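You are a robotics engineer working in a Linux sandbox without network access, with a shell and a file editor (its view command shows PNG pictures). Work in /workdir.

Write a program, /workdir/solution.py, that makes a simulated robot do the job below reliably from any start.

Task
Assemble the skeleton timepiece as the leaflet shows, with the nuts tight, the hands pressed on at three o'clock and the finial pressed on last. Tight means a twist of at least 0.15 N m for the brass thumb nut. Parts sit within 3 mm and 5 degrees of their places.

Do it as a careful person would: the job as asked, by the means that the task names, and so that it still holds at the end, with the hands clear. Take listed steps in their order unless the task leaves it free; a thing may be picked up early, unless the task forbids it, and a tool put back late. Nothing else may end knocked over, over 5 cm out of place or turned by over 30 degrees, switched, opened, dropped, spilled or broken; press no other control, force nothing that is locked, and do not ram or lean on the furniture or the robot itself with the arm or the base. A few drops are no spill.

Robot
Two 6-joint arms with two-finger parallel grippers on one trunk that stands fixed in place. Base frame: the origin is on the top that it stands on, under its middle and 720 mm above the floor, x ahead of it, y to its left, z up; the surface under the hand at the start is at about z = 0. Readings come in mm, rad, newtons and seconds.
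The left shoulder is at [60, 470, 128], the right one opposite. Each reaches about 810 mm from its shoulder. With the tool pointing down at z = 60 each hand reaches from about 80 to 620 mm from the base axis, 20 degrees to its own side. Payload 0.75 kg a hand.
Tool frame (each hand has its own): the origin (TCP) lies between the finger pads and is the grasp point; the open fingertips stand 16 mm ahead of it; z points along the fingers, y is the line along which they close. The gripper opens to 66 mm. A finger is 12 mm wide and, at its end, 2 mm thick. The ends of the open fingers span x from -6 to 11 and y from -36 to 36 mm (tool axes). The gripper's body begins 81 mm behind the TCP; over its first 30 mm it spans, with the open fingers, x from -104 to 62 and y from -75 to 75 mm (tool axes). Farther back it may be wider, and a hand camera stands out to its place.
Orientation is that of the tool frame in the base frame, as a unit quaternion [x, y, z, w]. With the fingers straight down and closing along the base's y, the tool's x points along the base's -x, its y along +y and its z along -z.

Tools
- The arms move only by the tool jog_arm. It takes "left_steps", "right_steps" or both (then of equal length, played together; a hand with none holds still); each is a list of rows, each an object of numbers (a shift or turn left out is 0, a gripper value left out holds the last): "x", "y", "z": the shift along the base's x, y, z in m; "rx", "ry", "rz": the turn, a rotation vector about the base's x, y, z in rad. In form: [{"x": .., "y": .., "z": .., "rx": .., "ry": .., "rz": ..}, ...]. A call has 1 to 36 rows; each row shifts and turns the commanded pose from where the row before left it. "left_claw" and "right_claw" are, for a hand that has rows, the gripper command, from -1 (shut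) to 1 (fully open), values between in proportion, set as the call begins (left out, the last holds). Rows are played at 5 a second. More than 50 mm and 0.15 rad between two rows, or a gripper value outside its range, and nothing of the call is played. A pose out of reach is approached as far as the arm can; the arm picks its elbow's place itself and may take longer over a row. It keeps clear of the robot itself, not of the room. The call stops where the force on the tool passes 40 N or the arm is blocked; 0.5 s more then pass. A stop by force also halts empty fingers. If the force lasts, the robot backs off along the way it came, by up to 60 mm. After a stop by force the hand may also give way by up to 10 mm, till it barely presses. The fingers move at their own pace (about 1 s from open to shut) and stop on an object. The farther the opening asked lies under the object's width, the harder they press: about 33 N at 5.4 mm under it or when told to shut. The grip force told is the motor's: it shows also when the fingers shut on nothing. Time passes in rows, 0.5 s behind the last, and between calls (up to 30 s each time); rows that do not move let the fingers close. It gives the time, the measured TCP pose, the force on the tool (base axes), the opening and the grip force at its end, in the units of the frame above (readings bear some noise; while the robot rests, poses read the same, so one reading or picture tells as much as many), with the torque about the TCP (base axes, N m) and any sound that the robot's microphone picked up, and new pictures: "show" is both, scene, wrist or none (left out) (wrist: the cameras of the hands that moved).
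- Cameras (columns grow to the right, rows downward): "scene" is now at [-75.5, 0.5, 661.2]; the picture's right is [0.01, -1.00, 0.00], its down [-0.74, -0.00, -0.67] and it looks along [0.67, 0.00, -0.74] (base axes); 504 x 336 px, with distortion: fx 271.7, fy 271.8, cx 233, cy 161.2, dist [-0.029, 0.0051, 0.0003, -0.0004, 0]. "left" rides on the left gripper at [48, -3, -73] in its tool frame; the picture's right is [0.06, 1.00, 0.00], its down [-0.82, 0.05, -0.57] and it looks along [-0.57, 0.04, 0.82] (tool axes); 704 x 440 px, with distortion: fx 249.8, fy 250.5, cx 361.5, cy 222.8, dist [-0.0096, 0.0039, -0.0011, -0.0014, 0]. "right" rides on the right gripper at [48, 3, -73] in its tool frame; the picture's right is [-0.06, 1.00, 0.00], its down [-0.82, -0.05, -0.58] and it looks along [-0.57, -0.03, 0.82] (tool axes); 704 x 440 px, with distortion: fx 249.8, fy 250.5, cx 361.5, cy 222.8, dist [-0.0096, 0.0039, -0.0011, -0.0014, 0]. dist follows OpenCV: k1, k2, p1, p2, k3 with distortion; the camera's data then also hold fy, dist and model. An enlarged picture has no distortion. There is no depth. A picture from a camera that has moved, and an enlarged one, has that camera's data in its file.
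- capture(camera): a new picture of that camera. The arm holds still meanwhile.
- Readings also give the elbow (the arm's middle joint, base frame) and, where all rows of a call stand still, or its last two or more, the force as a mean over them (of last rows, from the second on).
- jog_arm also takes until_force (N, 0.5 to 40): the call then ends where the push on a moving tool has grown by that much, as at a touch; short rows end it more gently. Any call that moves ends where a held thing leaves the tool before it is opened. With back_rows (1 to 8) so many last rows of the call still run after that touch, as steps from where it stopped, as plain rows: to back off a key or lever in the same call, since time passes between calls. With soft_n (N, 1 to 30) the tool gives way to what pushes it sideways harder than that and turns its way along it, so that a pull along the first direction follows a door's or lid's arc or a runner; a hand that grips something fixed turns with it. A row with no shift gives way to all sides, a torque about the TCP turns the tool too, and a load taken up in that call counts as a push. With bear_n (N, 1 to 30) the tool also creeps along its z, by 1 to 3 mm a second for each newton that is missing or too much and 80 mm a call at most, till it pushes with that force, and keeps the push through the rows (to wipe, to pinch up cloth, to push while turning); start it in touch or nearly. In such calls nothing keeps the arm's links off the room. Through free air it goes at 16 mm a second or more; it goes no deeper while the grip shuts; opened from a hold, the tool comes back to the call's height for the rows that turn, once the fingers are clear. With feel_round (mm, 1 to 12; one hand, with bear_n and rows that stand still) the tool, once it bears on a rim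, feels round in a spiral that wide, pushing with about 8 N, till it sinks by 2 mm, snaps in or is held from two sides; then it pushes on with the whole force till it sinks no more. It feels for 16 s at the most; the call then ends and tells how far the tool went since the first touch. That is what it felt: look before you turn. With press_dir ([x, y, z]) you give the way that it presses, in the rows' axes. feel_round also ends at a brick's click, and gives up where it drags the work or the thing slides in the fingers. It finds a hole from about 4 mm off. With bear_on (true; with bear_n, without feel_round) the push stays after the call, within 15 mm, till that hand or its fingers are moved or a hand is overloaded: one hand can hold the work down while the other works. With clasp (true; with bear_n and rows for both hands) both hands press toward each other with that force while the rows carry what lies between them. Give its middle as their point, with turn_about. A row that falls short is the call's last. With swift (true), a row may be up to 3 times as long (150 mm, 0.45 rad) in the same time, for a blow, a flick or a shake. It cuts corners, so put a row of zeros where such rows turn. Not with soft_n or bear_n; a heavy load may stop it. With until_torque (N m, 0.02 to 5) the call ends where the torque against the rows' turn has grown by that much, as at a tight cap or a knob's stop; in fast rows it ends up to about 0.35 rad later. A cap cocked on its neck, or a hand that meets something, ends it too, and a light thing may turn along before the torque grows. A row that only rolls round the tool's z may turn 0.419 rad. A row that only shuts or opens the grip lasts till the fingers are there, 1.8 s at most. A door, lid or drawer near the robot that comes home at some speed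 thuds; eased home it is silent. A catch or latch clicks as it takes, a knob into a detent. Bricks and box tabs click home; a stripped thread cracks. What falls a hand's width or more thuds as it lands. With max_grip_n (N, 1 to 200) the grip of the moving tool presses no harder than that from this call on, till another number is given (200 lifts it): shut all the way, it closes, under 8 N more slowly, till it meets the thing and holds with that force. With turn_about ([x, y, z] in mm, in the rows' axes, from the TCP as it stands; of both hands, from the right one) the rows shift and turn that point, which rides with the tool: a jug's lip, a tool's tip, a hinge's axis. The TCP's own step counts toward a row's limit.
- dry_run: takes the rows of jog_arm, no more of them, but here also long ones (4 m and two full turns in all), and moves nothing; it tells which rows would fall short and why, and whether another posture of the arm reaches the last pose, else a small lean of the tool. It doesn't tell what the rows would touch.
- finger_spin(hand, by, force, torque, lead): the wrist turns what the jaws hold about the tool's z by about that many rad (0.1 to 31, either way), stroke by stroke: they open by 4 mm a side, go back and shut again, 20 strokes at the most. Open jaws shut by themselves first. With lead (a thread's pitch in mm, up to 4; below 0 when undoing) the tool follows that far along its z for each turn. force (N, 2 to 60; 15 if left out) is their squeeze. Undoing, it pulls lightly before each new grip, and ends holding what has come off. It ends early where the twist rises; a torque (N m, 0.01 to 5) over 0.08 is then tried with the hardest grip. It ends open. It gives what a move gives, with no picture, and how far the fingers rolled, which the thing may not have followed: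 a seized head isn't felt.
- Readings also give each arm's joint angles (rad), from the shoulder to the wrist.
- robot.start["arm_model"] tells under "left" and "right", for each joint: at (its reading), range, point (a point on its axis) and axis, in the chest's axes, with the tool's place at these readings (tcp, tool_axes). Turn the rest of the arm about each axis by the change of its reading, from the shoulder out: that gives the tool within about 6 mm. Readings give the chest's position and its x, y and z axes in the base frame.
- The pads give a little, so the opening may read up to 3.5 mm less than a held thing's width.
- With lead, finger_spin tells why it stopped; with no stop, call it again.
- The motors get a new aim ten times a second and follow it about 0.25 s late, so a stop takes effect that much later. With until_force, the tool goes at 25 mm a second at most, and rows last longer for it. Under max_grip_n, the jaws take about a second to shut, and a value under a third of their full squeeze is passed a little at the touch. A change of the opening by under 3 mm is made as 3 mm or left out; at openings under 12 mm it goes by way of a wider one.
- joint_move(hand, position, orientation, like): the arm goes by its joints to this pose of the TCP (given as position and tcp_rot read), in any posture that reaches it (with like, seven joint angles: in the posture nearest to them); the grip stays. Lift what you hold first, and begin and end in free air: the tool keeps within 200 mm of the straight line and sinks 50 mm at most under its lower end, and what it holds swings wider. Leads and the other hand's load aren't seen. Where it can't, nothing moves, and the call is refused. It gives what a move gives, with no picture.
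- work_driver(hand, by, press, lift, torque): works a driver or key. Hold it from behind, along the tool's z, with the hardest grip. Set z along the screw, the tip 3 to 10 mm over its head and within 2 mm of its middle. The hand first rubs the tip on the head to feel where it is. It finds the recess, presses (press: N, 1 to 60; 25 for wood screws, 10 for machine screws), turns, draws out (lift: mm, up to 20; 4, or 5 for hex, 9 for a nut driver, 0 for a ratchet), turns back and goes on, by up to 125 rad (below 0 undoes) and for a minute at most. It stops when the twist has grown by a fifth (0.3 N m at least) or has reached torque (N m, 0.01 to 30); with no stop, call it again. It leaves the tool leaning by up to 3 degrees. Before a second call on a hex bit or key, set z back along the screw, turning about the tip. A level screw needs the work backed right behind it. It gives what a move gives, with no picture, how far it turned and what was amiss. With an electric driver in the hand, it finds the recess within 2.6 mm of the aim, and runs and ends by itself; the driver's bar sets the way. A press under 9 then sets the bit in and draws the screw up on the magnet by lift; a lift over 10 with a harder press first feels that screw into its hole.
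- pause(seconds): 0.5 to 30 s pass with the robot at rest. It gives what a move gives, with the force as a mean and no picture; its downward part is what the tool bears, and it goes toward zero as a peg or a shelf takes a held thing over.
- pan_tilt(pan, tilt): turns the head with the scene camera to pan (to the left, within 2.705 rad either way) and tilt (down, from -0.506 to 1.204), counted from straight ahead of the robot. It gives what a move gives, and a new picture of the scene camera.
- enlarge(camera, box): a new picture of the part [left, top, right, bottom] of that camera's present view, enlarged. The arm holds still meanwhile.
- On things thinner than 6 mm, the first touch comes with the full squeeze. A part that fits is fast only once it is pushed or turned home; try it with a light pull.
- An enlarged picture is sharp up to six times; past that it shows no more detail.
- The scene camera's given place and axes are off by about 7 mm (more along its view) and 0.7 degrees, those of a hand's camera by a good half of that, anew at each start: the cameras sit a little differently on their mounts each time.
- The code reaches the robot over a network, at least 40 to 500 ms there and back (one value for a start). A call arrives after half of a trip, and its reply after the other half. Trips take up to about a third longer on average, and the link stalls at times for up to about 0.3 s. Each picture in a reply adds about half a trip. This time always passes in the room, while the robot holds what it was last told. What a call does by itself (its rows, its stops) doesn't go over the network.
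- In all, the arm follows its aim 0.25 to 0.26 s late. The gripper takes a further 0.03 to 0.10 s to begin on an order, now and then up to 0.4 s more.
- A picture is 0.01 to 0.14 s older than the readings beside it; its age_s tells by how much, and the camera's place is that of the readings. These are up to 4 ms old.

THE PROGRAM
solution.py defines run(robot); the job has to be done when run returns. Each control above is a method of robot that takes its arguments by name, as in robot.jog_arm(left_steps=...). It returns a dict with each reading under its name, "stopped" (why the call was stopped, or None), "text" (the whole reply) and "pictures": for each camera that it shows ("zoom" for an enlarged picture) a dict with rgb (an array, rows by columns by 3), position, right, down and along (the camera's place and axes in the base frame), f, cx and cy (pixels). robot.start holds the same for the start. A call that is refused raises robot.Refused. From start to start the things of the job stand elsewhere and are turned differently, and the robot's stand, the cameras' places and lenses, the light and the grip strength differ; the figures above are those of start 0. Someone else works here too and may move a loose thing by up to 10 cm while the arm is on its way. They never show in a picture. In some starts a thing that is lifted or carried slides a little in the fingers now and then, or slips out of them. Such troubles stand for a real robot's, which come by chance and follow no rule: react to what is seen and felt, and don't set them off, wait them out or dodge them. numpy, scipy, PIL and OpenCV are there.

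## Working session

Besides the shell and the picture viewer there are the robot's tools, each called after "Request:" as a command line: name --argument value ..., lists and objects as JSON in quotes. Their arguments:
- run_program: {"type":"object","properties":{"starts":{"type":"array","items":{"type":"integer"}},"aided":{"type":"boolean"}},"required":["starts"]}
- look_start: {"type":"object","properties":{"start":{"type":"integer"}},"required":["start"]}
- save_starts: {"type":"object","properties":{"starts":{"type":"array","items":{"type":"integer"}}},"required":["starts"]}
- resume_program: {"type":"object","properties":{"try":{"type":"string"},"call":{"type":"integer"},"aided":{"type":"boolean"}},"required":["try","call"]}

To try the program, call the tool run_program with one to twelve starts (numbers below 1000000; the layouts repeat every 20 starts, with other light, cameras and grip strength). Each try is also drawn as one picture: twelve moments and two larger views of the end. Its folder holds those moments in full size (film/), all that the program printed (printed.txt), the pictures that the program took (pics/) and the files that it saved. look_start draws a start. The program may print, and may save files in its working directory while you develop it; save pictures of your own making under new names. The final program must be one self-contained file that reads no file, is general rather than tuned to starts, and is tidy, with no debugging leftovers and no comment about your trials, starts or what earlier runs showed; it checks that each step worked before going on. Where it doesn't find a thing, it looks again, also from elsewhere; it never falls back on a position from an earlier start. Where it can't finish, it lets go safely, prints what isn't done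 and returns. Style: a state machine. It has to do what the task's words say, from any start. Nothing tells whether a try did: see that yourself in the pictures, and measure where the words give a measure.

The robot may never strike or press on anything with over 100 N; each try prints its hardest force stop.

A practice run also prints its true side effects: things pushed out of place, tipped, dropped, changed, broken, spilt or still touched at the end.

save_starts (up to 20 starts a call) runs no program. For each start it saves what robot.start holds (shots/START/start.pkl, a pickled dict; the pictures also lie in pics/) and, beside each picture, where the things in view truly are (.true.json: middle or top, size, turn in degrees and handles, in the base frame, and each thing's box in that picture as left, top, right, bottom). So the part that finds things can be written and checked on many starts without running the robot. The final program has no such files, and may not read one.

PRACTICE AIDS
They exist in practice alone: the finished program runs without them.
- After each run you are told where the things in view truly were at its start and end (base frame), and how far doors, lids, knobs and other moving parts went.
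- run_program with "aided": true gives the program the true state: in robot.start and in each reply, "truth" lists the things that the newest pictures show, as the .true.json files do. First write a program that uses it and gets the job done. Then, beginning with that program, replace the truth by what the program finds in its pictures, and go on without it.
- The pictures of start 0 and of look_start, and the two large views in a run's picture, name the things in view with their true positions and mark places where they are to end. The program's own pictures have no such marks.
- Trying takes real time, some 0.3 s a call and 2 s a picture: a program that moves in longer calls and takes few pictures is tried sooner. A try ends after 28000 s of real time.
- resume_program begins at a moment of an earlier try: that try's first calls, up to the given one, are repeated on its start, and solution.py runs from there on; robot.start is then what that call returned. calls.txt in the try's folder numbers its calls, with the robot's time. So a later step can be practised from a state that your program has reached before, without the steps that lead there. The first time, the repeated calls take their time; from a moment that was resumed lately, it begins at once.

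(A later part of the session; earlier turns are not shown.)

```bash
cd /workdir; cat src/d_parts.py src/h_scene.py; cat dev/t51.py dev/t49.py dev/t30.py dev/lg.py
```

```text
# ------------------------------------------------------------------- parts
# A part's frame has its origin in the middle of its foot and z up its bore.

class Kind:
    """A kind of part: its shape, and the bands (radius, from z, to z) where fingers may hold it.

    It is `keyed` if it matters which way it points. `plainness` tells how readily its edges
    are met in pictures, `vividness` how well its colours usually stand out. `balance` is the
    height of its centre of mass, if that is not about half way up.
    """

    def __init__(self, name, solids, bands=(), keyed=False, reversible=False, plainness=1.0, vividness=0.55, balance=None):
        self.name, self.solids, self.bands = name, solids, bands
        self.keyed, self.reversible, self.plainness, self.vividness = keyed, reversible, plainness, vividness
        self.corners = np.vstack([solid.corners() for solid in solids])
        self.core = np.vstack([solid.corners() for solid in solids if type(solid) is Round] or [self.corners])
        self.height = self.corners[:, 2].max()
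        self.centre = EZ * (self.height + self.corners[:, 2].min()) / 2
        self.balance = self.centre if balance is None else EZ * balance
        self.radius = np.linalg.norm(self.corners - self.centre, axis=1).max()
        self.sprawling = any(np.hypot(*self.corners.T[:2]).max() > 1.5 * band[0] for band in bands)
        self.lumps = [solid.corners() for solid in solids] if self.radius > 100 else [self.corners]
        self.painted = [(solid, solid.corners()) for solid in solids if solid.colour is not None]

    def distance(self, X):
        return np.minimum.reduce([solid.distance(X) for solid in self.solids])

    def ways_to_lay(self):
        """Tilts at which the part may be let go on a level, each with the tilt at which it comes to rest, and its fall."""
        degrees = np.arange(181)
        height = -(np.c_[np.sin(rad(degrees)), 0 * degrees, np.cos(rad(degrees))] @ (self.core - self.balance).T).min(1)
        near = np.clip(degrees[:, None] + np.arange(-3, 4), 0, 180)
        rest = near[degrees, height[near].argmin(1)]
        for _ in range(6):
            rest = rest[rest]
        return [(rad(i), rad(rest[i]), height[i] - height[rest[i]]) for i in degrees
                if rest[i] == i or i % 15 == 0 and i - 8 > rest[i] == rest[min(i + 10, 180)]]


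class Thing:
    """A part, or the plate, with its best known pose."""

    def __init__(self, kind, T):
        self.kind, self.T, self.mounted = kind, T, False

    @property
    def middle(self):
        return apply(self.T, self.kind.centre)


def arbor(z):
    """The steel tube of a wheel, split where its disc sits."""
    return [Round(STEEL, 0, z, 5.75, bore=2.5, edges="bwi"), Round(STEEL, z, 44, 5.75, bore=2.5, edges="twi")]


def wheel(name, colour, top, tips, roots, inner, plainness=1.0):
    disc = [Round(None, top - 2, top, tips, bore=inner, edges="tb"),
            Round(None, top - 2, top, roots, bore=inner, edges="t"),
            Round(colour, top - 2, top, (tips + roots) / 2 - 0.3, bore=inner, edges="i"),
            Round(STEEL, top - 9, top - 3, 7.5, edges="")]
    return Kind(name, arbor(top - 2) + disc, [(5.75, top, 44), (5.75, 0, top - 9)], plainness=plainness, balance=11 + top / 2)


def pointer(name, half_width, shoulder, length):
    blade = [(5.5, -half_width), (shoulder, -half_width), (length, 0), (shoulder, half_width), (5.5, half_width)]
    return Kind(name, [Slab(DARK, 0, 1.5, blade, 1), Round(DARK, 0, 10, 6.2, bore=2.5)], [(6.2, 0, 10)], keyed=True, plainness=0.9)


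def anchor_arms():
    pieces = [(5, -2.2), (16.4, 10.9), (15.4, 14.9), (3.3, -0.1)], [(16.4, 10.9), (19.6, 18.4), (15.4, 19.4), (15.4, 14.9)]
    pieces += tuple([(-x, y) for x, y in piece[::-1]] for piece in pieces)
    return [Slab(DARK, 27.9, 31.7, piece) for piece in pieces]


def disc_mark(z, r, at=(0, 0)):
    return Round(DARK, z - 0.1, z + 0.01, r, edges="t", at=at)


BARREL = Kind("mainspring barrel", [Round(BRASS, 0, 12, 25, bore=2.5, edges="bwi"), Round(BRASS, 12, 14, 28.8, edges=""),
                                    Round(None, 12, 14, 29.8, edges="tb"), Round(None, 12, 14.01, 27.8, edges="t"),
                                    arbor(14)[1]], [(5.75, 14, 44), (25, 0, 12)], plainness=1.1, vividness=0.75, balance=9)
CENTRE = wheel("center wheel", BRASS, 19, 26.8, 24.8, 22)
THIRD = wheel("third wheel", BRASS, 23, 22.8, 20.8, 18)
FOURTH = wheel("fourth wheel", BRASS, 27, 19.8, 17.8, 15)
ESCAPE = wheel("escape wheel", STEEL, 31, 14.2, 12.2, 10, 0.87)
ANCHOR = Kind("pallet anchor", arbor(28) + [Round(STEEL, 43.9, 44, 5.75, bore=2.5, edges="")] + anchor_arms(),
              [(5.75, 32, 44), (5.75, 0, 28)], keyed=True, vividness=0.36)
STEM = Kind("bell stem", [Round(DARK, 0, 50, 8, bore=3.5)], [(8, 0, 50)], reversible=True, vividness=0.38)
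PILLAR = Kind("brass pillar", [Round(BRASS, 0, 4, 9, bore=3.5), Round(BRASS, 4, 41, 7, edges="w"),
                               Round(BRASS, 41, 45, 9, bore=3.5)], [(7, 5, 40)], reversible=True, plainness=0.9)
BELL = Kind("steel bell", [Round(None, 0, 8, 26, edges="bw"), Round(STEEL, 8, 14, 24, 22, edges=""),
                           Round(STEEL, 14, 19.9, 22, 10, edges=""), disc_mark(20, 3.7)], [(26, 0, 8)],
            plainness=1.15, vividness=0.8)
BRIDGE = Kind("bridge bar", [Slab(BRASS, 0, 8, rectangle(10, 124), 3)]
              + [Hole(DARK, 0, 8, r, at=(0, y)) for r, y in ((3.4, 112), (3.1, 32), (3.4, -112))], [(10, 0, 8)], keyed=True)
NUT = Kind("brass thumb nut", [Round(BRASS, 0, 4, 7, bore=3.35, edges="bwi"), Round(None, 3.9, 4, 7, edges="t"),
                               Round(BRASS, 4, 13, 11, bore=3.35, edges=""), Round(BRASS, 12.9, 13, 11, bore=3.35, edges="i"),
                               Round(None, 4, 13, 11.5, bore=3.35, edges="tbw"),
                               Round(None, 4, 13, 11, bore=3.35, edges="t")], [(11.5, 4, 13)], plainness=1.2, vividness=0.6)
DIAL = Kind("clock face", [Round(None, 0, 4, 6, edges=""), Round(BRASS, 4, 13, 28),
                           Round(STEEL, 13, 13.4, 27.05, edges="t"), disc_mark(13.4, 2.96)], [(28, 4, 13)], keyed=True, vividness=0.7)
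HOUR = pointer("hour hand", 2.5, 11.9, 16.9)
MINUTE = pointer("minute hand", 1.5, 18.2, 26.2)
FINIAL = Kind("finial", [Round(BRASS, 0, 8.5, 6.55, bore=2.5, edges="bwi"), Round(BRASS, 8.5, 11, 6.55, 6.02, edges="tw"),
                         Round(BRASS, 11, 12.4, 6.02, 3.5, edges="w"), Round(BRASS, 12.4, 13, 3.5, 1, edges="")], [(6.5, 0, 9)],
              plainness=0.88)
POINTED = (ANCHOR, HOUR, MINUTE)

# The plate's frame has its origin in the middle of the brass sheet, on top. Its pins stand in a row along y.
ROW = -22
BELL_STUD = (38, -50)
STUDS = [(ROW, 118), (ROW, -106), BELL_STUD]
TALL_PIN = (ROW, 38)
STUD_TOP, PIN_TOP, TALL_PIN_TOP = 62.7, 40, 90
MAT, TABLE, PLATE_LEVEL = 10, 0, 36


def pin(at, top):
    return [Round(STEEL, 0, top - 2, 2, edges="bw", at=at), Round(STEEL, top - 2, top, 2, 0.9, edges="tw", at=at)]


def stud(at):
    return [Round(STEEL, 0, 52, 3, edges="bw", at=at), Round(STEEL, 52, STUD_TOP - 0.6, 3, edges="w", at=at),
            Round(STEEL, STUD_TOP - 0.6, STUD_TOP, 3, 2.4, edges="t", at=at)]


PLATE_BODY = [Slab(BRASS, -22, -5, rectangle(72.2, 134.4), 8), Slab(BRASS, -1.4, 0, rectangle(65.05, 127.55), 4)]
PLATE_POSTS = sum([pin((ROW, y), PIN_TOP) for y in (75, 4, -26, -53, -80)] + [stud(at) for at in STUDS],
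                  pin(TALL_PIN, TALL_PIN_TOP))
PLATE = Kind("plate", PLATE_BODY + PLATE_POSTS, keyed=True)
SHEET, POSTS = Kind("sheet", PLATE_BODY[1:]), Kind("posts", PLATE_POSTS)
KINDS = [BARREL, CENTRE, THIRD, FOURTH, ESCAPE, ANCHOR, STEM, PILLAR, BELL, NUT, DIAL, HOUR, MINUTE, FINIAL]


class Step:
    """One step of the leaflet: which part goes on which post, how high it sits, and which way it points.

    `mouth` is how high in the part its bore begins, `bite` how deep the post has to go in to be surely in the bore.
    """

    def __init__(self, kind, post, top, height, yaw=0, fixing="SEAT", mouth=0, bore=(0, 0), bite=3.5):
        self.kind, self.fixing, self.bite = kind, fixing, bite
        self.tip = np.array([*post, top], float)
        self.mouth = np.array([*bore, mouth], float)
        self.seat = pose([*post, height], rot(EZ * rad(yaw))) @ pose([-bore[0], -bore[1], 0])
        self.travel = top - height - mouth


BRIDGE_MIDDLE = Step(BRIDGE, TALL_PIN, TALL_PIN_TOP, 45, bore=(0, 32), bite=5.5)
BRIDGE_END = Step(BRIDGE, STUDS[1], STUD_TOP, 45, bore=(0, -112))
LEAFLET = [
    Step(BARREL, (ROW, 75), PIN_TOP, 0),
    Step(CENTRE, TALL_PIN, TALL_PIN_TOP, 0),
    Step(THIRD, (ROW, 4), PIN_TOP, 0),
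    Step(FOURTH, (ROW, -26), PIN_TOP, 0),
    Step(ESCAPE, (ROW, -53), PIN_TOP, 0),
    Step(ANCHOR, (ROW, -80), PIN_TOP, 0),
    Step(STEM, BELL_STUD, STUD_TOP, 0),
    *[Step(PILLAR, post, STUD_TOP, 0) for post in STUDS[:2]],
    Step(BELL, BELL_STUD, STUD_TOP, 33, mouth=17),
    BRIDGE_MIDDLE,
    *[Step(NUT, post, STUD_TOP, 53, fixing="SCREW", bite=1.9) for post in STUDS],
    Step(DIAL, TALL_PIN, TALL_PIN_TOP, 49, mouth=4),
    Step(HOUR, TALL_PIN, TALL_PIN_TOP, 63, yaw=-90, fixing="PRESS"),
    Step(MINUTE, TALL_PIN, TALL_PIN_TOP, 73, fixing="PRESS"),
    Step(FINIAL, TALL_PIN, TALL_PIN_TOP, 83, fixing="PRESS", bite=1.9),
]


# ------------------------------------------------------------------- scene

BENCH, BENCH_HALF, BENCH_DENSITY = np.array([400.0, 0, 12]), np.array([320, 560]), 0.7
CARRY_HEIGHT, MAT_BEVEL = 150, 2.5


def bench_plan(picture, mat):
    return Plan(picture, mat, BENCH, BENCH_HALF, BENCH_DENSITY)


def signed_distance(mask):
    out, within = (cv2.distanceTransform(m.astype(np.uint8), cv2.DIST_L2, 5) for m in (~mask, mask))
    return np.minimum(out, 1000) / BENCH_DENSITY - np.minimum(within, 1000) / BENCH_DENSITY


class Scene:
    """What is known to be on the bench: the plate, the parts, the mat, and low or bulky clutter."""

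    def __init__(self):
        self.plate = Thing(PLATE, pose([400, 0, PLATE_LEVEL]))
        self.parts, self.tried_grips = [], []
        self.maps, self.mat_back = None, 525

    def things(self, without=None):
        return [thing for thing in [self.plate] + self.parts if thing is not without]

    def screens(self, point, reach, without=None):
        return [(thing.kind.solids, thing.T) for thing in self.things(without)
                if np.linalg.norm(thing.middle - point) < reach + thing.kind.radius]

    def assembly(self):
        """The shape of the plate with what is mounted on it."""
        return PLATE.solids + [Mounted(part.kind.solids, inv(self.plate.T) @ part.T) for part in self.parts if part.mounted]

    def move_plate(self, T):
        shift = T @ inv(self.plate.T)
        for thing in [self.plate] + [part for part in self.parts if part.mounted]:
            thing.T = shift @ thing.T

    def accounts_for(self, picture, point):
        """Whether a known part is seen at a point."""
        return any(picture.covers(apply(part.T, part.kind.corners), point, 4) for part in self.parts)

    def map_clutter(self, views):
        """Marks what no view shows as ground and no known thing accounts for."""
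        blue = ground = low = strange = False
        for picture, mat in views:
            plan = bench_plan(picture, mat)
            near, unknown = plan.within(430), ~plan.covered(self.things())
            blue, ground = blue | plan.blue & near, ground | (plan.ground > 0.7) & near
            low = low | (plan.small() > 0.5) & unknown & near
            strange = strange | (plan.strange() > 0.5) & unknown
        blue = cv2.morphologyEx(blue.astype(np.uint8), cv2.MORPH_OPEN, np.ones((15, 15), np.uint8))
        mat = cv2.fillConvexPoly(np.zeros_like(blue), cv2.boxPoints(cv2.minAreaRect(cv2.findNonZero(blue))).astype(np.int32), 1)
        covered = np.zeros_like(blue)
        cv2.fillConvexPoly(covered, cv2.convexHull(self.cells(apply(self.plate.T, PLATE.corners))), 1)
        masks = mat > 0, low & ~ground, bulky(strange & ~ground & (covered == 0), BENCH_DENSITY)
        self.maps = np.dstack([signed_distance(mask) for mask in masks]) - [MAT_BEVEL, 0, 0]
        self.mat_back = plan.points[mat > 0][:, 0].max()

    def add(self, part):
        """Notes a part. What was taken for clutter in its place is the part itself."""
        self.parts.append(part)
        if self.maps is not None:
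            footprint = np.zeros(self.maps.shape[:2], np.uint8)
            cv2.fillConvexPoly(footprint, cv2.convexHull(self.cells(apply(part.T, part.kind.corners))), 1)
            self.maps[..., 1] = signed_distance((self.maps[..., 1] < 0) & ~grown(footprint, 7 * BENCH_DENSITY))

    @staticmethod
    def cells(X):
        cells = (np.clip(X[..., :2] - BENCH[:2], -BENCH_HALF, BENCH_HALF - 3) + BENCH_HALF) * BENCH_DENSITY
        return np.round(cells).astype(np.int32)

    def aside(self, X):
        """How far points are, seen from above, from the mat, from low clutter and from bulky things."""
        if self.maps is None:
            return np.zeros(len(X)), np.full(len(X), 100.0), self.mat_back + 10 - X[:, 0]
        cells = self.cells(X)
        return self.maps[cells[:, 1], cells[:, 0]].T

    def free_places(self, part):
        """The roomiest level place for a part in each of some stretches of the bench."""
        X = np.array([[x, y, 35.0] for x in range(190, 500, 10) for y in range(-300, 300, 10)])
        mat, low, bulk = self.aside(X)
        gaps = [thing.kind.distance(apply(inv(thing.T), X - EZ * 15)) for thing in self.things(part)]
        room = np.minimum.reduce(gaps + [low + 8, bulk - 20, np.abs(mat) + 14]) - min(part.kind.radius, 30)
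        X[:, 2], merit = np.where(mat < 0, MAT, TABLE), np.minimum(room, 30) - 0.02 * np.abs(X[:, 0] - 300) - 5 * (mat > 0)
        stretches = [np.flatnonzero((X[:, 1] >= y) & (X[:, 1] < y + 120) & (room > 10)) for y in range(-300, 300, 120)]
        return [X[stretch[merit[stretch].argmax()]] for stretch in stretches if len(stretch)]

    def distances(self, X, without=None):
        """How far each point is from everything (up to 25 mm), and how far from bulky things if they stand upright.

        Bulky things rise behind the mat at least as steeply as the leaflet. Height over the mat
        or the table counts for more than other distances, as it is known better.
        """
        flat = X.reshape(-1, 3)
        z, (mat, low, bulk) = flat[:, 2], self.aside(flat)
        d = np.minimum.reduce([2.4 * (z - TABLE), outside(mat, 2.4 * (z - MAT), -999, 0), outside(low, z, -99, 24),
                               np.maximum(bulk - 8, 0.57 * z - 0.82 * (flat[:, 0] - self.mat_back - 8))])
        for thing in self.things(without):
            corners = apply(thing.T, thing.kind.corners)
            near = np.flatnonzero(z < corners[:, 2].max() + 25)
            near = near[((flat[near, :2] > corners.min(0)[:2] - 25) & (flat[near, :2] < corners.max(0)[:2] + 25)).all(1)]
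            d[near] = np.minimum(d[near], thing.kind.distance(apply(inv(thing.T), flat[near])))
        return np.stack([np.minimum(d, 25), outside(bulk - 8, z, -99, 93)]).reshape(2, *X.shape[:-1])


@lru_cache(64)
def hand_points(opening):
    """Points on the fingers and the gripper's body (tool frame), and the extra room that each needs."""
    points, room = [], []
    for back in (0, 3, 7, 12, 18, 25, 33, 42, 52, 62):
        for side in (-1, 1):
            a, b, c, d = finger_section(back, opening, side)
            rim = [a, b, c, d, (a + c) / 2, (b + d) / 2] + [(a + b) / 2, (c + d) / 2, (3 * b + d) / 4, (b + 3 * d) / 4] * (back > 20)
            points += rim
            room += [0.06 * back] * len(rim)
    body = [(x, y, -81) for x in np.linspace(-104, 62, 10) for y in np.linspace(-75, 75, 9)]
    body += [(x, y, z) for z in (-100, -125) for x in (-104, 70) for y in np.linspace(-75, 75, 9)]
    body += [(x, y, -68) for x in (38, 62) for y in (-22, 0, 22)]
    return np.vstack([points, body]), np.r_[room, [9] * len(body)]


from lg import *
def round_bore(picture, kind, T, screens):
    prior, reach = stiffness([0.02, 0.02, 0.1], 1, T[:3, :3]), 2 + 0.5 * picture.scale(T[:3,3])
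    return max((fit_edges([picture], kind.solids, T @ turn(EZ * yaw), kind.centre, prior, (reach, 3, 2), screens)
                 for yaw in np.arange(0, 2 * np.pi, 0.1)), key=lambda other: (other.support - 0.3) * other.count)
if __name__=='__main__':
  L=load('047_start130'); e=[e for e in L if e['call']==120][0]; p=pic(e); si=Sighting(p,e['mat'],e['X'].mean(0)); plan,scr=si.lay_out([])
  for k in HOUR,MINUTE:
    for area,T in best_matches(plan,k,si.point,[0],25,1):
        g=Guess(plan,k,T,scr,0); print(k.name,area,T[:3,3],np.degrees(heading(T[:3,0])),'->',g.trust,g.merit,g.T[:3,3],np.degrees(heading(g.T[:3,0])))
  t=time.time()
  for run in sorted(glob.glob('/workdir/runs/04[567]_start*')):
    run=os.path.basename(run); out=[]; last=-9
    for e in load(run):
        if e['tag']!='find_part': continue
        for n,T in e.get('marks',[]):
            if n in('hour hand','minute hand') and T[2,3]<40:
                first=e['call']-last>2; last=e['call']
                if not first: continue
                p=pic(e); h,m=(round_bore(p,k,T,()) for k in (HOUR,MINUTE))
                own=h if n[0]=='h' else m; d=np.degrees(angle(own.T[:3,0],T[:3,0]))
                out.append('%s%d:%.2f/%.2f%s'%(n[0],e['call'],h.support,m.support,'(%.0f)'%d if d>4 else '')+'*'*int((h.support>m.support)!=(n[0]=='h')))
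    print(run,' '.join(out),flush=True)
from lg import *
for run in sys.argv[1:]:
    out=[]; snaps=[l.split() for l in open('/workdir/runs/%s/snaps.txt'%run)]
    for e in load(run):
        st=[s for s in snaps if int(s[0])<e['call']]
        if not st or int(st[-1][2])<14 or e['tag'] not in('see_seated','sight'): continue
        M=dict(e.get('marks',[]))
        if 'plate' not in M or int(st[-1][2])==14 and e['tag']=='sight': continue
        P=M['plate']; p=pic(e); T=P@LEAFLET[14].seat
        f=refine(p,DIAL,T,(),2,0.01,1); U=turn_dial(p,DIAL,f.T@turn(EZ*0.001))
        out.append('%d/%s%s:%.1f'%(e['call'],st[-1][2],st[-1][1][:2],np.degrees(rotvec(inv(T)@U)[2])))
    print(run,' '.join(out))
"""t30.py RUNNO starts...: offline plan of all steps from the first choose snapshot; prints costly ones"""
from lg import *
src=open('/workdir/solution.py').read(); G={}; exec(src,G); G['trace']=lambda *a:None
class R: start={}; Refused=Exception
def loadjob(run,c=None):
    c=c or int(open('/workdir/runs/%s/snaps.txt'%run).read().split()[0])
    job=G['_resume'](R,run,c); job.scene.tried_grips=[]; return job
def tilt(T): return round(np.degrees(angle(T[:3,2],EZ)))
def chain_for(job,P,st):
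    chain=[]; S=job.scene; S.tried_grips=[]
    for k in range(6):
        t=time.process_time()
        m=min((G['plan_move'](job.scout.arms,S,p,st,k) for p in P),key=lambda m:m.cost)
        chain.append('%s%d/%.0f'%(m.arm.side[0],round(np.degrees(m.hold.pitch)) if m.hold else 999,m.cost))
        if time.process_time()-t>6: chain[-1]+='{%.0fs}'%(time.process_time()-t)
        if m.final or not m.hold: break
        a=tilt(m.goal); rest=min(m.part.kind.ways_to_lay(),key=lambda w:abs(np.degrees(w[0])-a))[1]
        chain[-1]+='(t%d>%d>%d)'%(tilt(m.part.T),a,round(np.degrees(rest)))
        T=m.goal
        if abs(np.degrees(rest)-a)>1:
            ax=unit(cross(EZ,T[:3,2])); Rn=rot(ax*(rest-rad(a)))@T[:3,:3]; k_=m.part.kind
            lvl=apply(T,k_.core)[:,2].min(); mid=apply(T,k_.centre); mid[2]=lvl-((k_.core-k_.centre)@Rn[2]).min(); T=pose(mid-Rn@k_.centre,Rn)
        m.part.T=T; P=[m.part]
    return m,'>'.join(chain)
if __name__=='__main__':
  for s in sys.argv[2:]:
    run='%s_start%s'%(sys.argv[1],s); job=loadjob(run); sc=job.scout; S=job.scene; out=[]; t=time.time()
    for st in G['LEAFLET']:
        P=[p for p in S.parts if p.kind is st.kind and not p.mounted]
        if not P: out.append('MISSING '+st.kind.name); continue
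        m,c=chain_for(job,P,st)
        out.append(st.kind.name[:4]+':'+c)
        m.part.T,m.part.mounted=S.plate.T@st.seat,True
        if st.fixing=='SCREW':
            mv,sp=G['plan_strokes'](sc.arms,S,m.part,m.part.T); out[-1]+='[%s%d,%d]'%(mv.arm.side[0],np.degrees(mv.hold.pitch)+.5,len(sp))
    print(run,' '.join(out),'%.0fs'%(time.time()-t),flush=True)
import sys; sys.path.insert(0,'/workdir/dev')
import os; os.environ["OPENBLAS_NUM_THREADS"]="1"
from sol import *
import pickle,time,glob
np.set_printoptions(suppress=True,linewidth=170,precision=2)
def load(run):
    L=[]
    for n in sorted(glob.glob(f'/workdir/runs/{run}/log*.pkl')):
        f=open(n,'rb')
        while f.peek(1): L+=pickle.load(f)
    return L
def calls(run): return pickle.load(open(f'/workdir/runs/{run}/calls.pkl','rb'))
def pic(e):
    d=dict(e['data']); d['rgb']=cv2.imdecode(d['rgb'],1); p=Picture(d,e['camera']); p.blocked=cv2.imdecode(e['blocked'],0); return p
def draw(p,items=(),screens=(),text=''):
    im=p.rgb[:,:,::-1].copy()
    for k,(solids,T) in enumerate(items):
        for u in Outline(p,solids,T,screens).uv: cv2.circle(im,tuple(np.round(u*4).astype(int)),4,[(255,0,255),(0,255,0),(0,0,255)][k%3],-1,cv2.LINE_AA,2)
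    cv2.putText(im,text,(3,22),0,.8,(0,255,255),2); return im
def sheet(ims,cols,w=400,name='m'):
    ims=[cv2.resize(i,(w,int(w*ims[0].shape[0]/ims[0].shape[1])),interpolation=cv2.INTER_AREA) for i in ims]
    while len(ims)%cols: ims.append(ims[0]*0)
    cv2.imwrite(f'/workdir/view/{name}.png',np.vstack([np.hstack(ims[i:i+cols]) for i in range(0,len(ims),cols)]))

def plate_true(s):
    s%=20
    return pose([368 if s==18 else 418,-50 if s in(4,11) else 50 if s in(12,15) else 0,36])
```

```bash
cd /workdir; for r in 047_start124 047_start133; do echo "=== $r"; n=$(grep -n '== finial' runs/$r/trace.txt | head -1 | cut -d: -f1); tail -n +$n runs/$r/trace.txt | cut -c1-210 | head -60; done
```

```text
=== 047_start124
#1193 == finial right final cost 9.90 pitch 20 h 8.00 from [507.6 -412.7 16.5] 0 to [393.1 -12.2 119. ] 0
#1196 find 0.90 [508.1 -412.9 8.8] [0.5 -0.2 -1.2] 0.07
#1198 find 0.89 [507.7 -412.7 9.2] [-0.4 0.2 0.3] 0.16
#1200 reach 13.76 0.60 [0.6 0.2 3.2] 1.61
#1202 reach 2 0.60 [0.8 0.5 -1. ] -0.98
#1203 shut 11.80 13.00 [-0.5 1.2 -0.7] [1.9 0.3 -0.1]
#1205 held 0.80 pad [-0.6 0. -0.2] turn [-0.1 0. 0. ] opening 11.80
#1208 held 0.72 pad [-0.1 -0.2 0.5] turn [-0.1 0.3 0. ] opening 11.80
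#1208 plate 0.87 363 [0.4 0.2 -1. ] [-0.1 0.2 0.4]
#1208 offset [4.4 -3.3 20.3] tilt [-0.1 0.3 -0.2] [10.2 13.9 3. ]
#1210 offset [-0.9 0.2 7.5] tilt [-0. 0.1 -0.2] [10.5 12.8 2.4]
#1212 offset [-2.9 3.4 7.1] tilt [0.6 -0.2 1.2] [7.5 10. 2.6]
#1214 offset [-3.6 2.4 -0.4] tilt [0.3 0.7 1.2] [-5.9 -7.5 3.8]
#1214 blocked; bias [0.3 0.3 -0.4]
#1216 offset [-5. 0.5 6.1] tilt [0.3 0.4 1.2] [0.9 0.8 -4.6]
#1218 offset [0.2 0.7 7.9] tilt [-0.2 -0.2 -0.5] [0.1 0. -1.6]
#1220 offset [0.8 1.4 8.6] tilt [-0.3 -0.5 -0.5] [6.6 8.3 0.5]
#1222 offset [-0. 0.1 8.1] tilt [-0.2 -0. -0.5] [2.8 4.1 -0.5]
#1224 offset [-0. 0.2 -4.1] tilt [-0.2 1.2 -0.5] [0.7 0.6 3.4]
#1226 offset [-0.2 0.1 -5.1] tilt [0.1 -0.1 -0.2] [8.5 12.7 2.6]
#1227 push 0 sunk 0.24 load -2.29 [-0.1 2.1 -1.8] []
#1228 push 1 sunk 0.44 load -1.58 [6.7 10.7 2.2] []
#1229 push 2 sunk 1.33 load 4.51 [7.5 11.8 8.7] []
#1230 push 3 sunk 1.41 load 5.02 [4.5 8.6 7.9] []
#1231 push 4 sunk 3.78 load 9.00 [11.1 15. 14.6] []
#1232 stirred sunk 3.84 load 7.28 [9.3 12.7 12. ] []
#1233 push 5 sunk 4.62 load 9.91 [10.8 16. 15.7] []
#1234 stirred sunk 5.32 load 11.42 [6.6 12. 15.5] []
#1235 held 0.68 pad [-5.8 -0. -3. ] turn [-0.2 -9.3 0. ] opening 11.50
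#1235 offset [-0.7 -0.4 -5.7] tilt [0.1 -7.6 0.4] [6.6 12. 15.5]
#1236 sound ['heard: snap'] {'heard': 'snap'}
#1237 held 0.83 pad [-4.2 -0.3 -4.7] turn [-1.1 1.1 0.4] opening 11.00
#1237 offset [-0.4 -0.3 -6.2] tilt [-2. -1. -0.1] [-1.4 -1.3 13.4]
#1238 !! stopped jog_arm stopped in row 1 (right hand): the held thing left the tool; the commanded pose is now the measured one
#1241 check 0.87 [-0. 0.1 0.4] [-0.3 -0.3 0. ] []
#1248 !! calls 1248 robot time 1857.80 wall 6792 cpu 314
=== 047_start133
#1252 == finial right final cost 10.19 pitch 20 h 8.00 from [449.9 -321.3 16.5] 0 to [397.1 40. 119. ] 0
#1255 find 0.90 [449.5 -321.9 9.2] [-0.4 -0.6 -0.8] 0.26
#1257 find 0.88 [449.3 -321.5 9.6] [-0.2 0.4 0.4] 0.20
#1259 shut 11.60 13.00 [-0.9 -0.8 -0.6] [-4.5 -1.5 1.2]
#1264 held 0.76 pad [-0.1 -0.2 0.6] turn [0.1 1.5 -0. ] opening 11.60
#1264 offset [4.4 -2. 21.6] tilt [-0.6 1.1 -0.7] [11.3 17.9 4.8]
#1266 held 0.67 pad [-0.2 0.1 0. ] turn [-0.1 -0.5 0. ] opening 11.60
#1266 offset [-1.2 -0.9 6.8] tilt [0.5 -0.6 0.2] [11.5 16.3 2.6]
#1268 offset [-3.5 2.2 5. ] tilt [0.9 -0.5 1.5] [1.1 2.8 3.4]
#1270 offset [-3. 1.8 -0.2] tilt [0.2 0.5 1.5] [-6.4 -10.8 3.5]
#1270 blocked; bias [0.1 0.2 -0.2]
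#1272 offset [-4.3 0.6 5.7] tilt [0.5 0.3 1.5] [3.2 4.9 -2.8]
#1274 offset [0.6 0.2 4.2] tilt [0.1 -0.2 0.1] [-2.5 -3.8 -1.6]
#1276 offset [0.3 -0. -3. ] tilt [-0.2 0.9 0.1] [1. 0. 2.2]
#1278 offset [-0.6 -1. -3.2] tilt [0. 0. -0.] [11.6 15.6 1.8]
#1280 offset [-0.2 -0.2 -3.6] tilt [0.2 -0.2 -0. ] [-1.3 -2.5 1.5]
#1280 hang 3.41 rub
#1283 held 0.77 pad [-0. -0. -0.1] turn [0. 2.2 -0. ] opening 11.60
#1283 offset [-0.6 -0.5 -5.1] tilt [-0.9 2.2 -0. ] [2.2 2. -1.5]
#1284 push 0 sunk 0.32 load -0.06 [3.7 5.4 1.9] []
#1285 push 1 sunk 0.34 load 0.43 [-2.3 -4.6 -1.1] []
#1286 push 2 sunk 2.34 load 4.78 [3.9 3.5 6.3] []
#1287 push 3 sunk 3.36 load 7.39 [2.2 1.8 8.2] []
#1288 stirred sunk 3.47 load 7.90 [2.4 3.2 9.1] []
#1289 push 4 sunk 7.52 load 7.67 [-0.6 -1.1 7.3] []
#1290 stirred sunk 7.63 load 10.14 [3.2 5.7 12.1] []
#1291 held 0.69 pad [-1.7 0.1 1.2] turn [0.6 -13.5 -0. ] opening 11.30
#1291 offset [-1.8 -2.5 -13. ] tilt [3. -8.8 -0.3] [3.2 5.7 12.1]
#1292 !! stopped jog_arm stopped in row 3 (right hand): the held thing left the tool; the commanded pose is now the measured one
#1292 sound ['heard: snap'] {'heard': 'snap'}
#1296 check 0.85 [-0.6 -0.2 0.9] [-0.4 -0. 0. ] []
#1303 !! calls 1303 robot time 1922.10 wall 7498 cpu 263
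```

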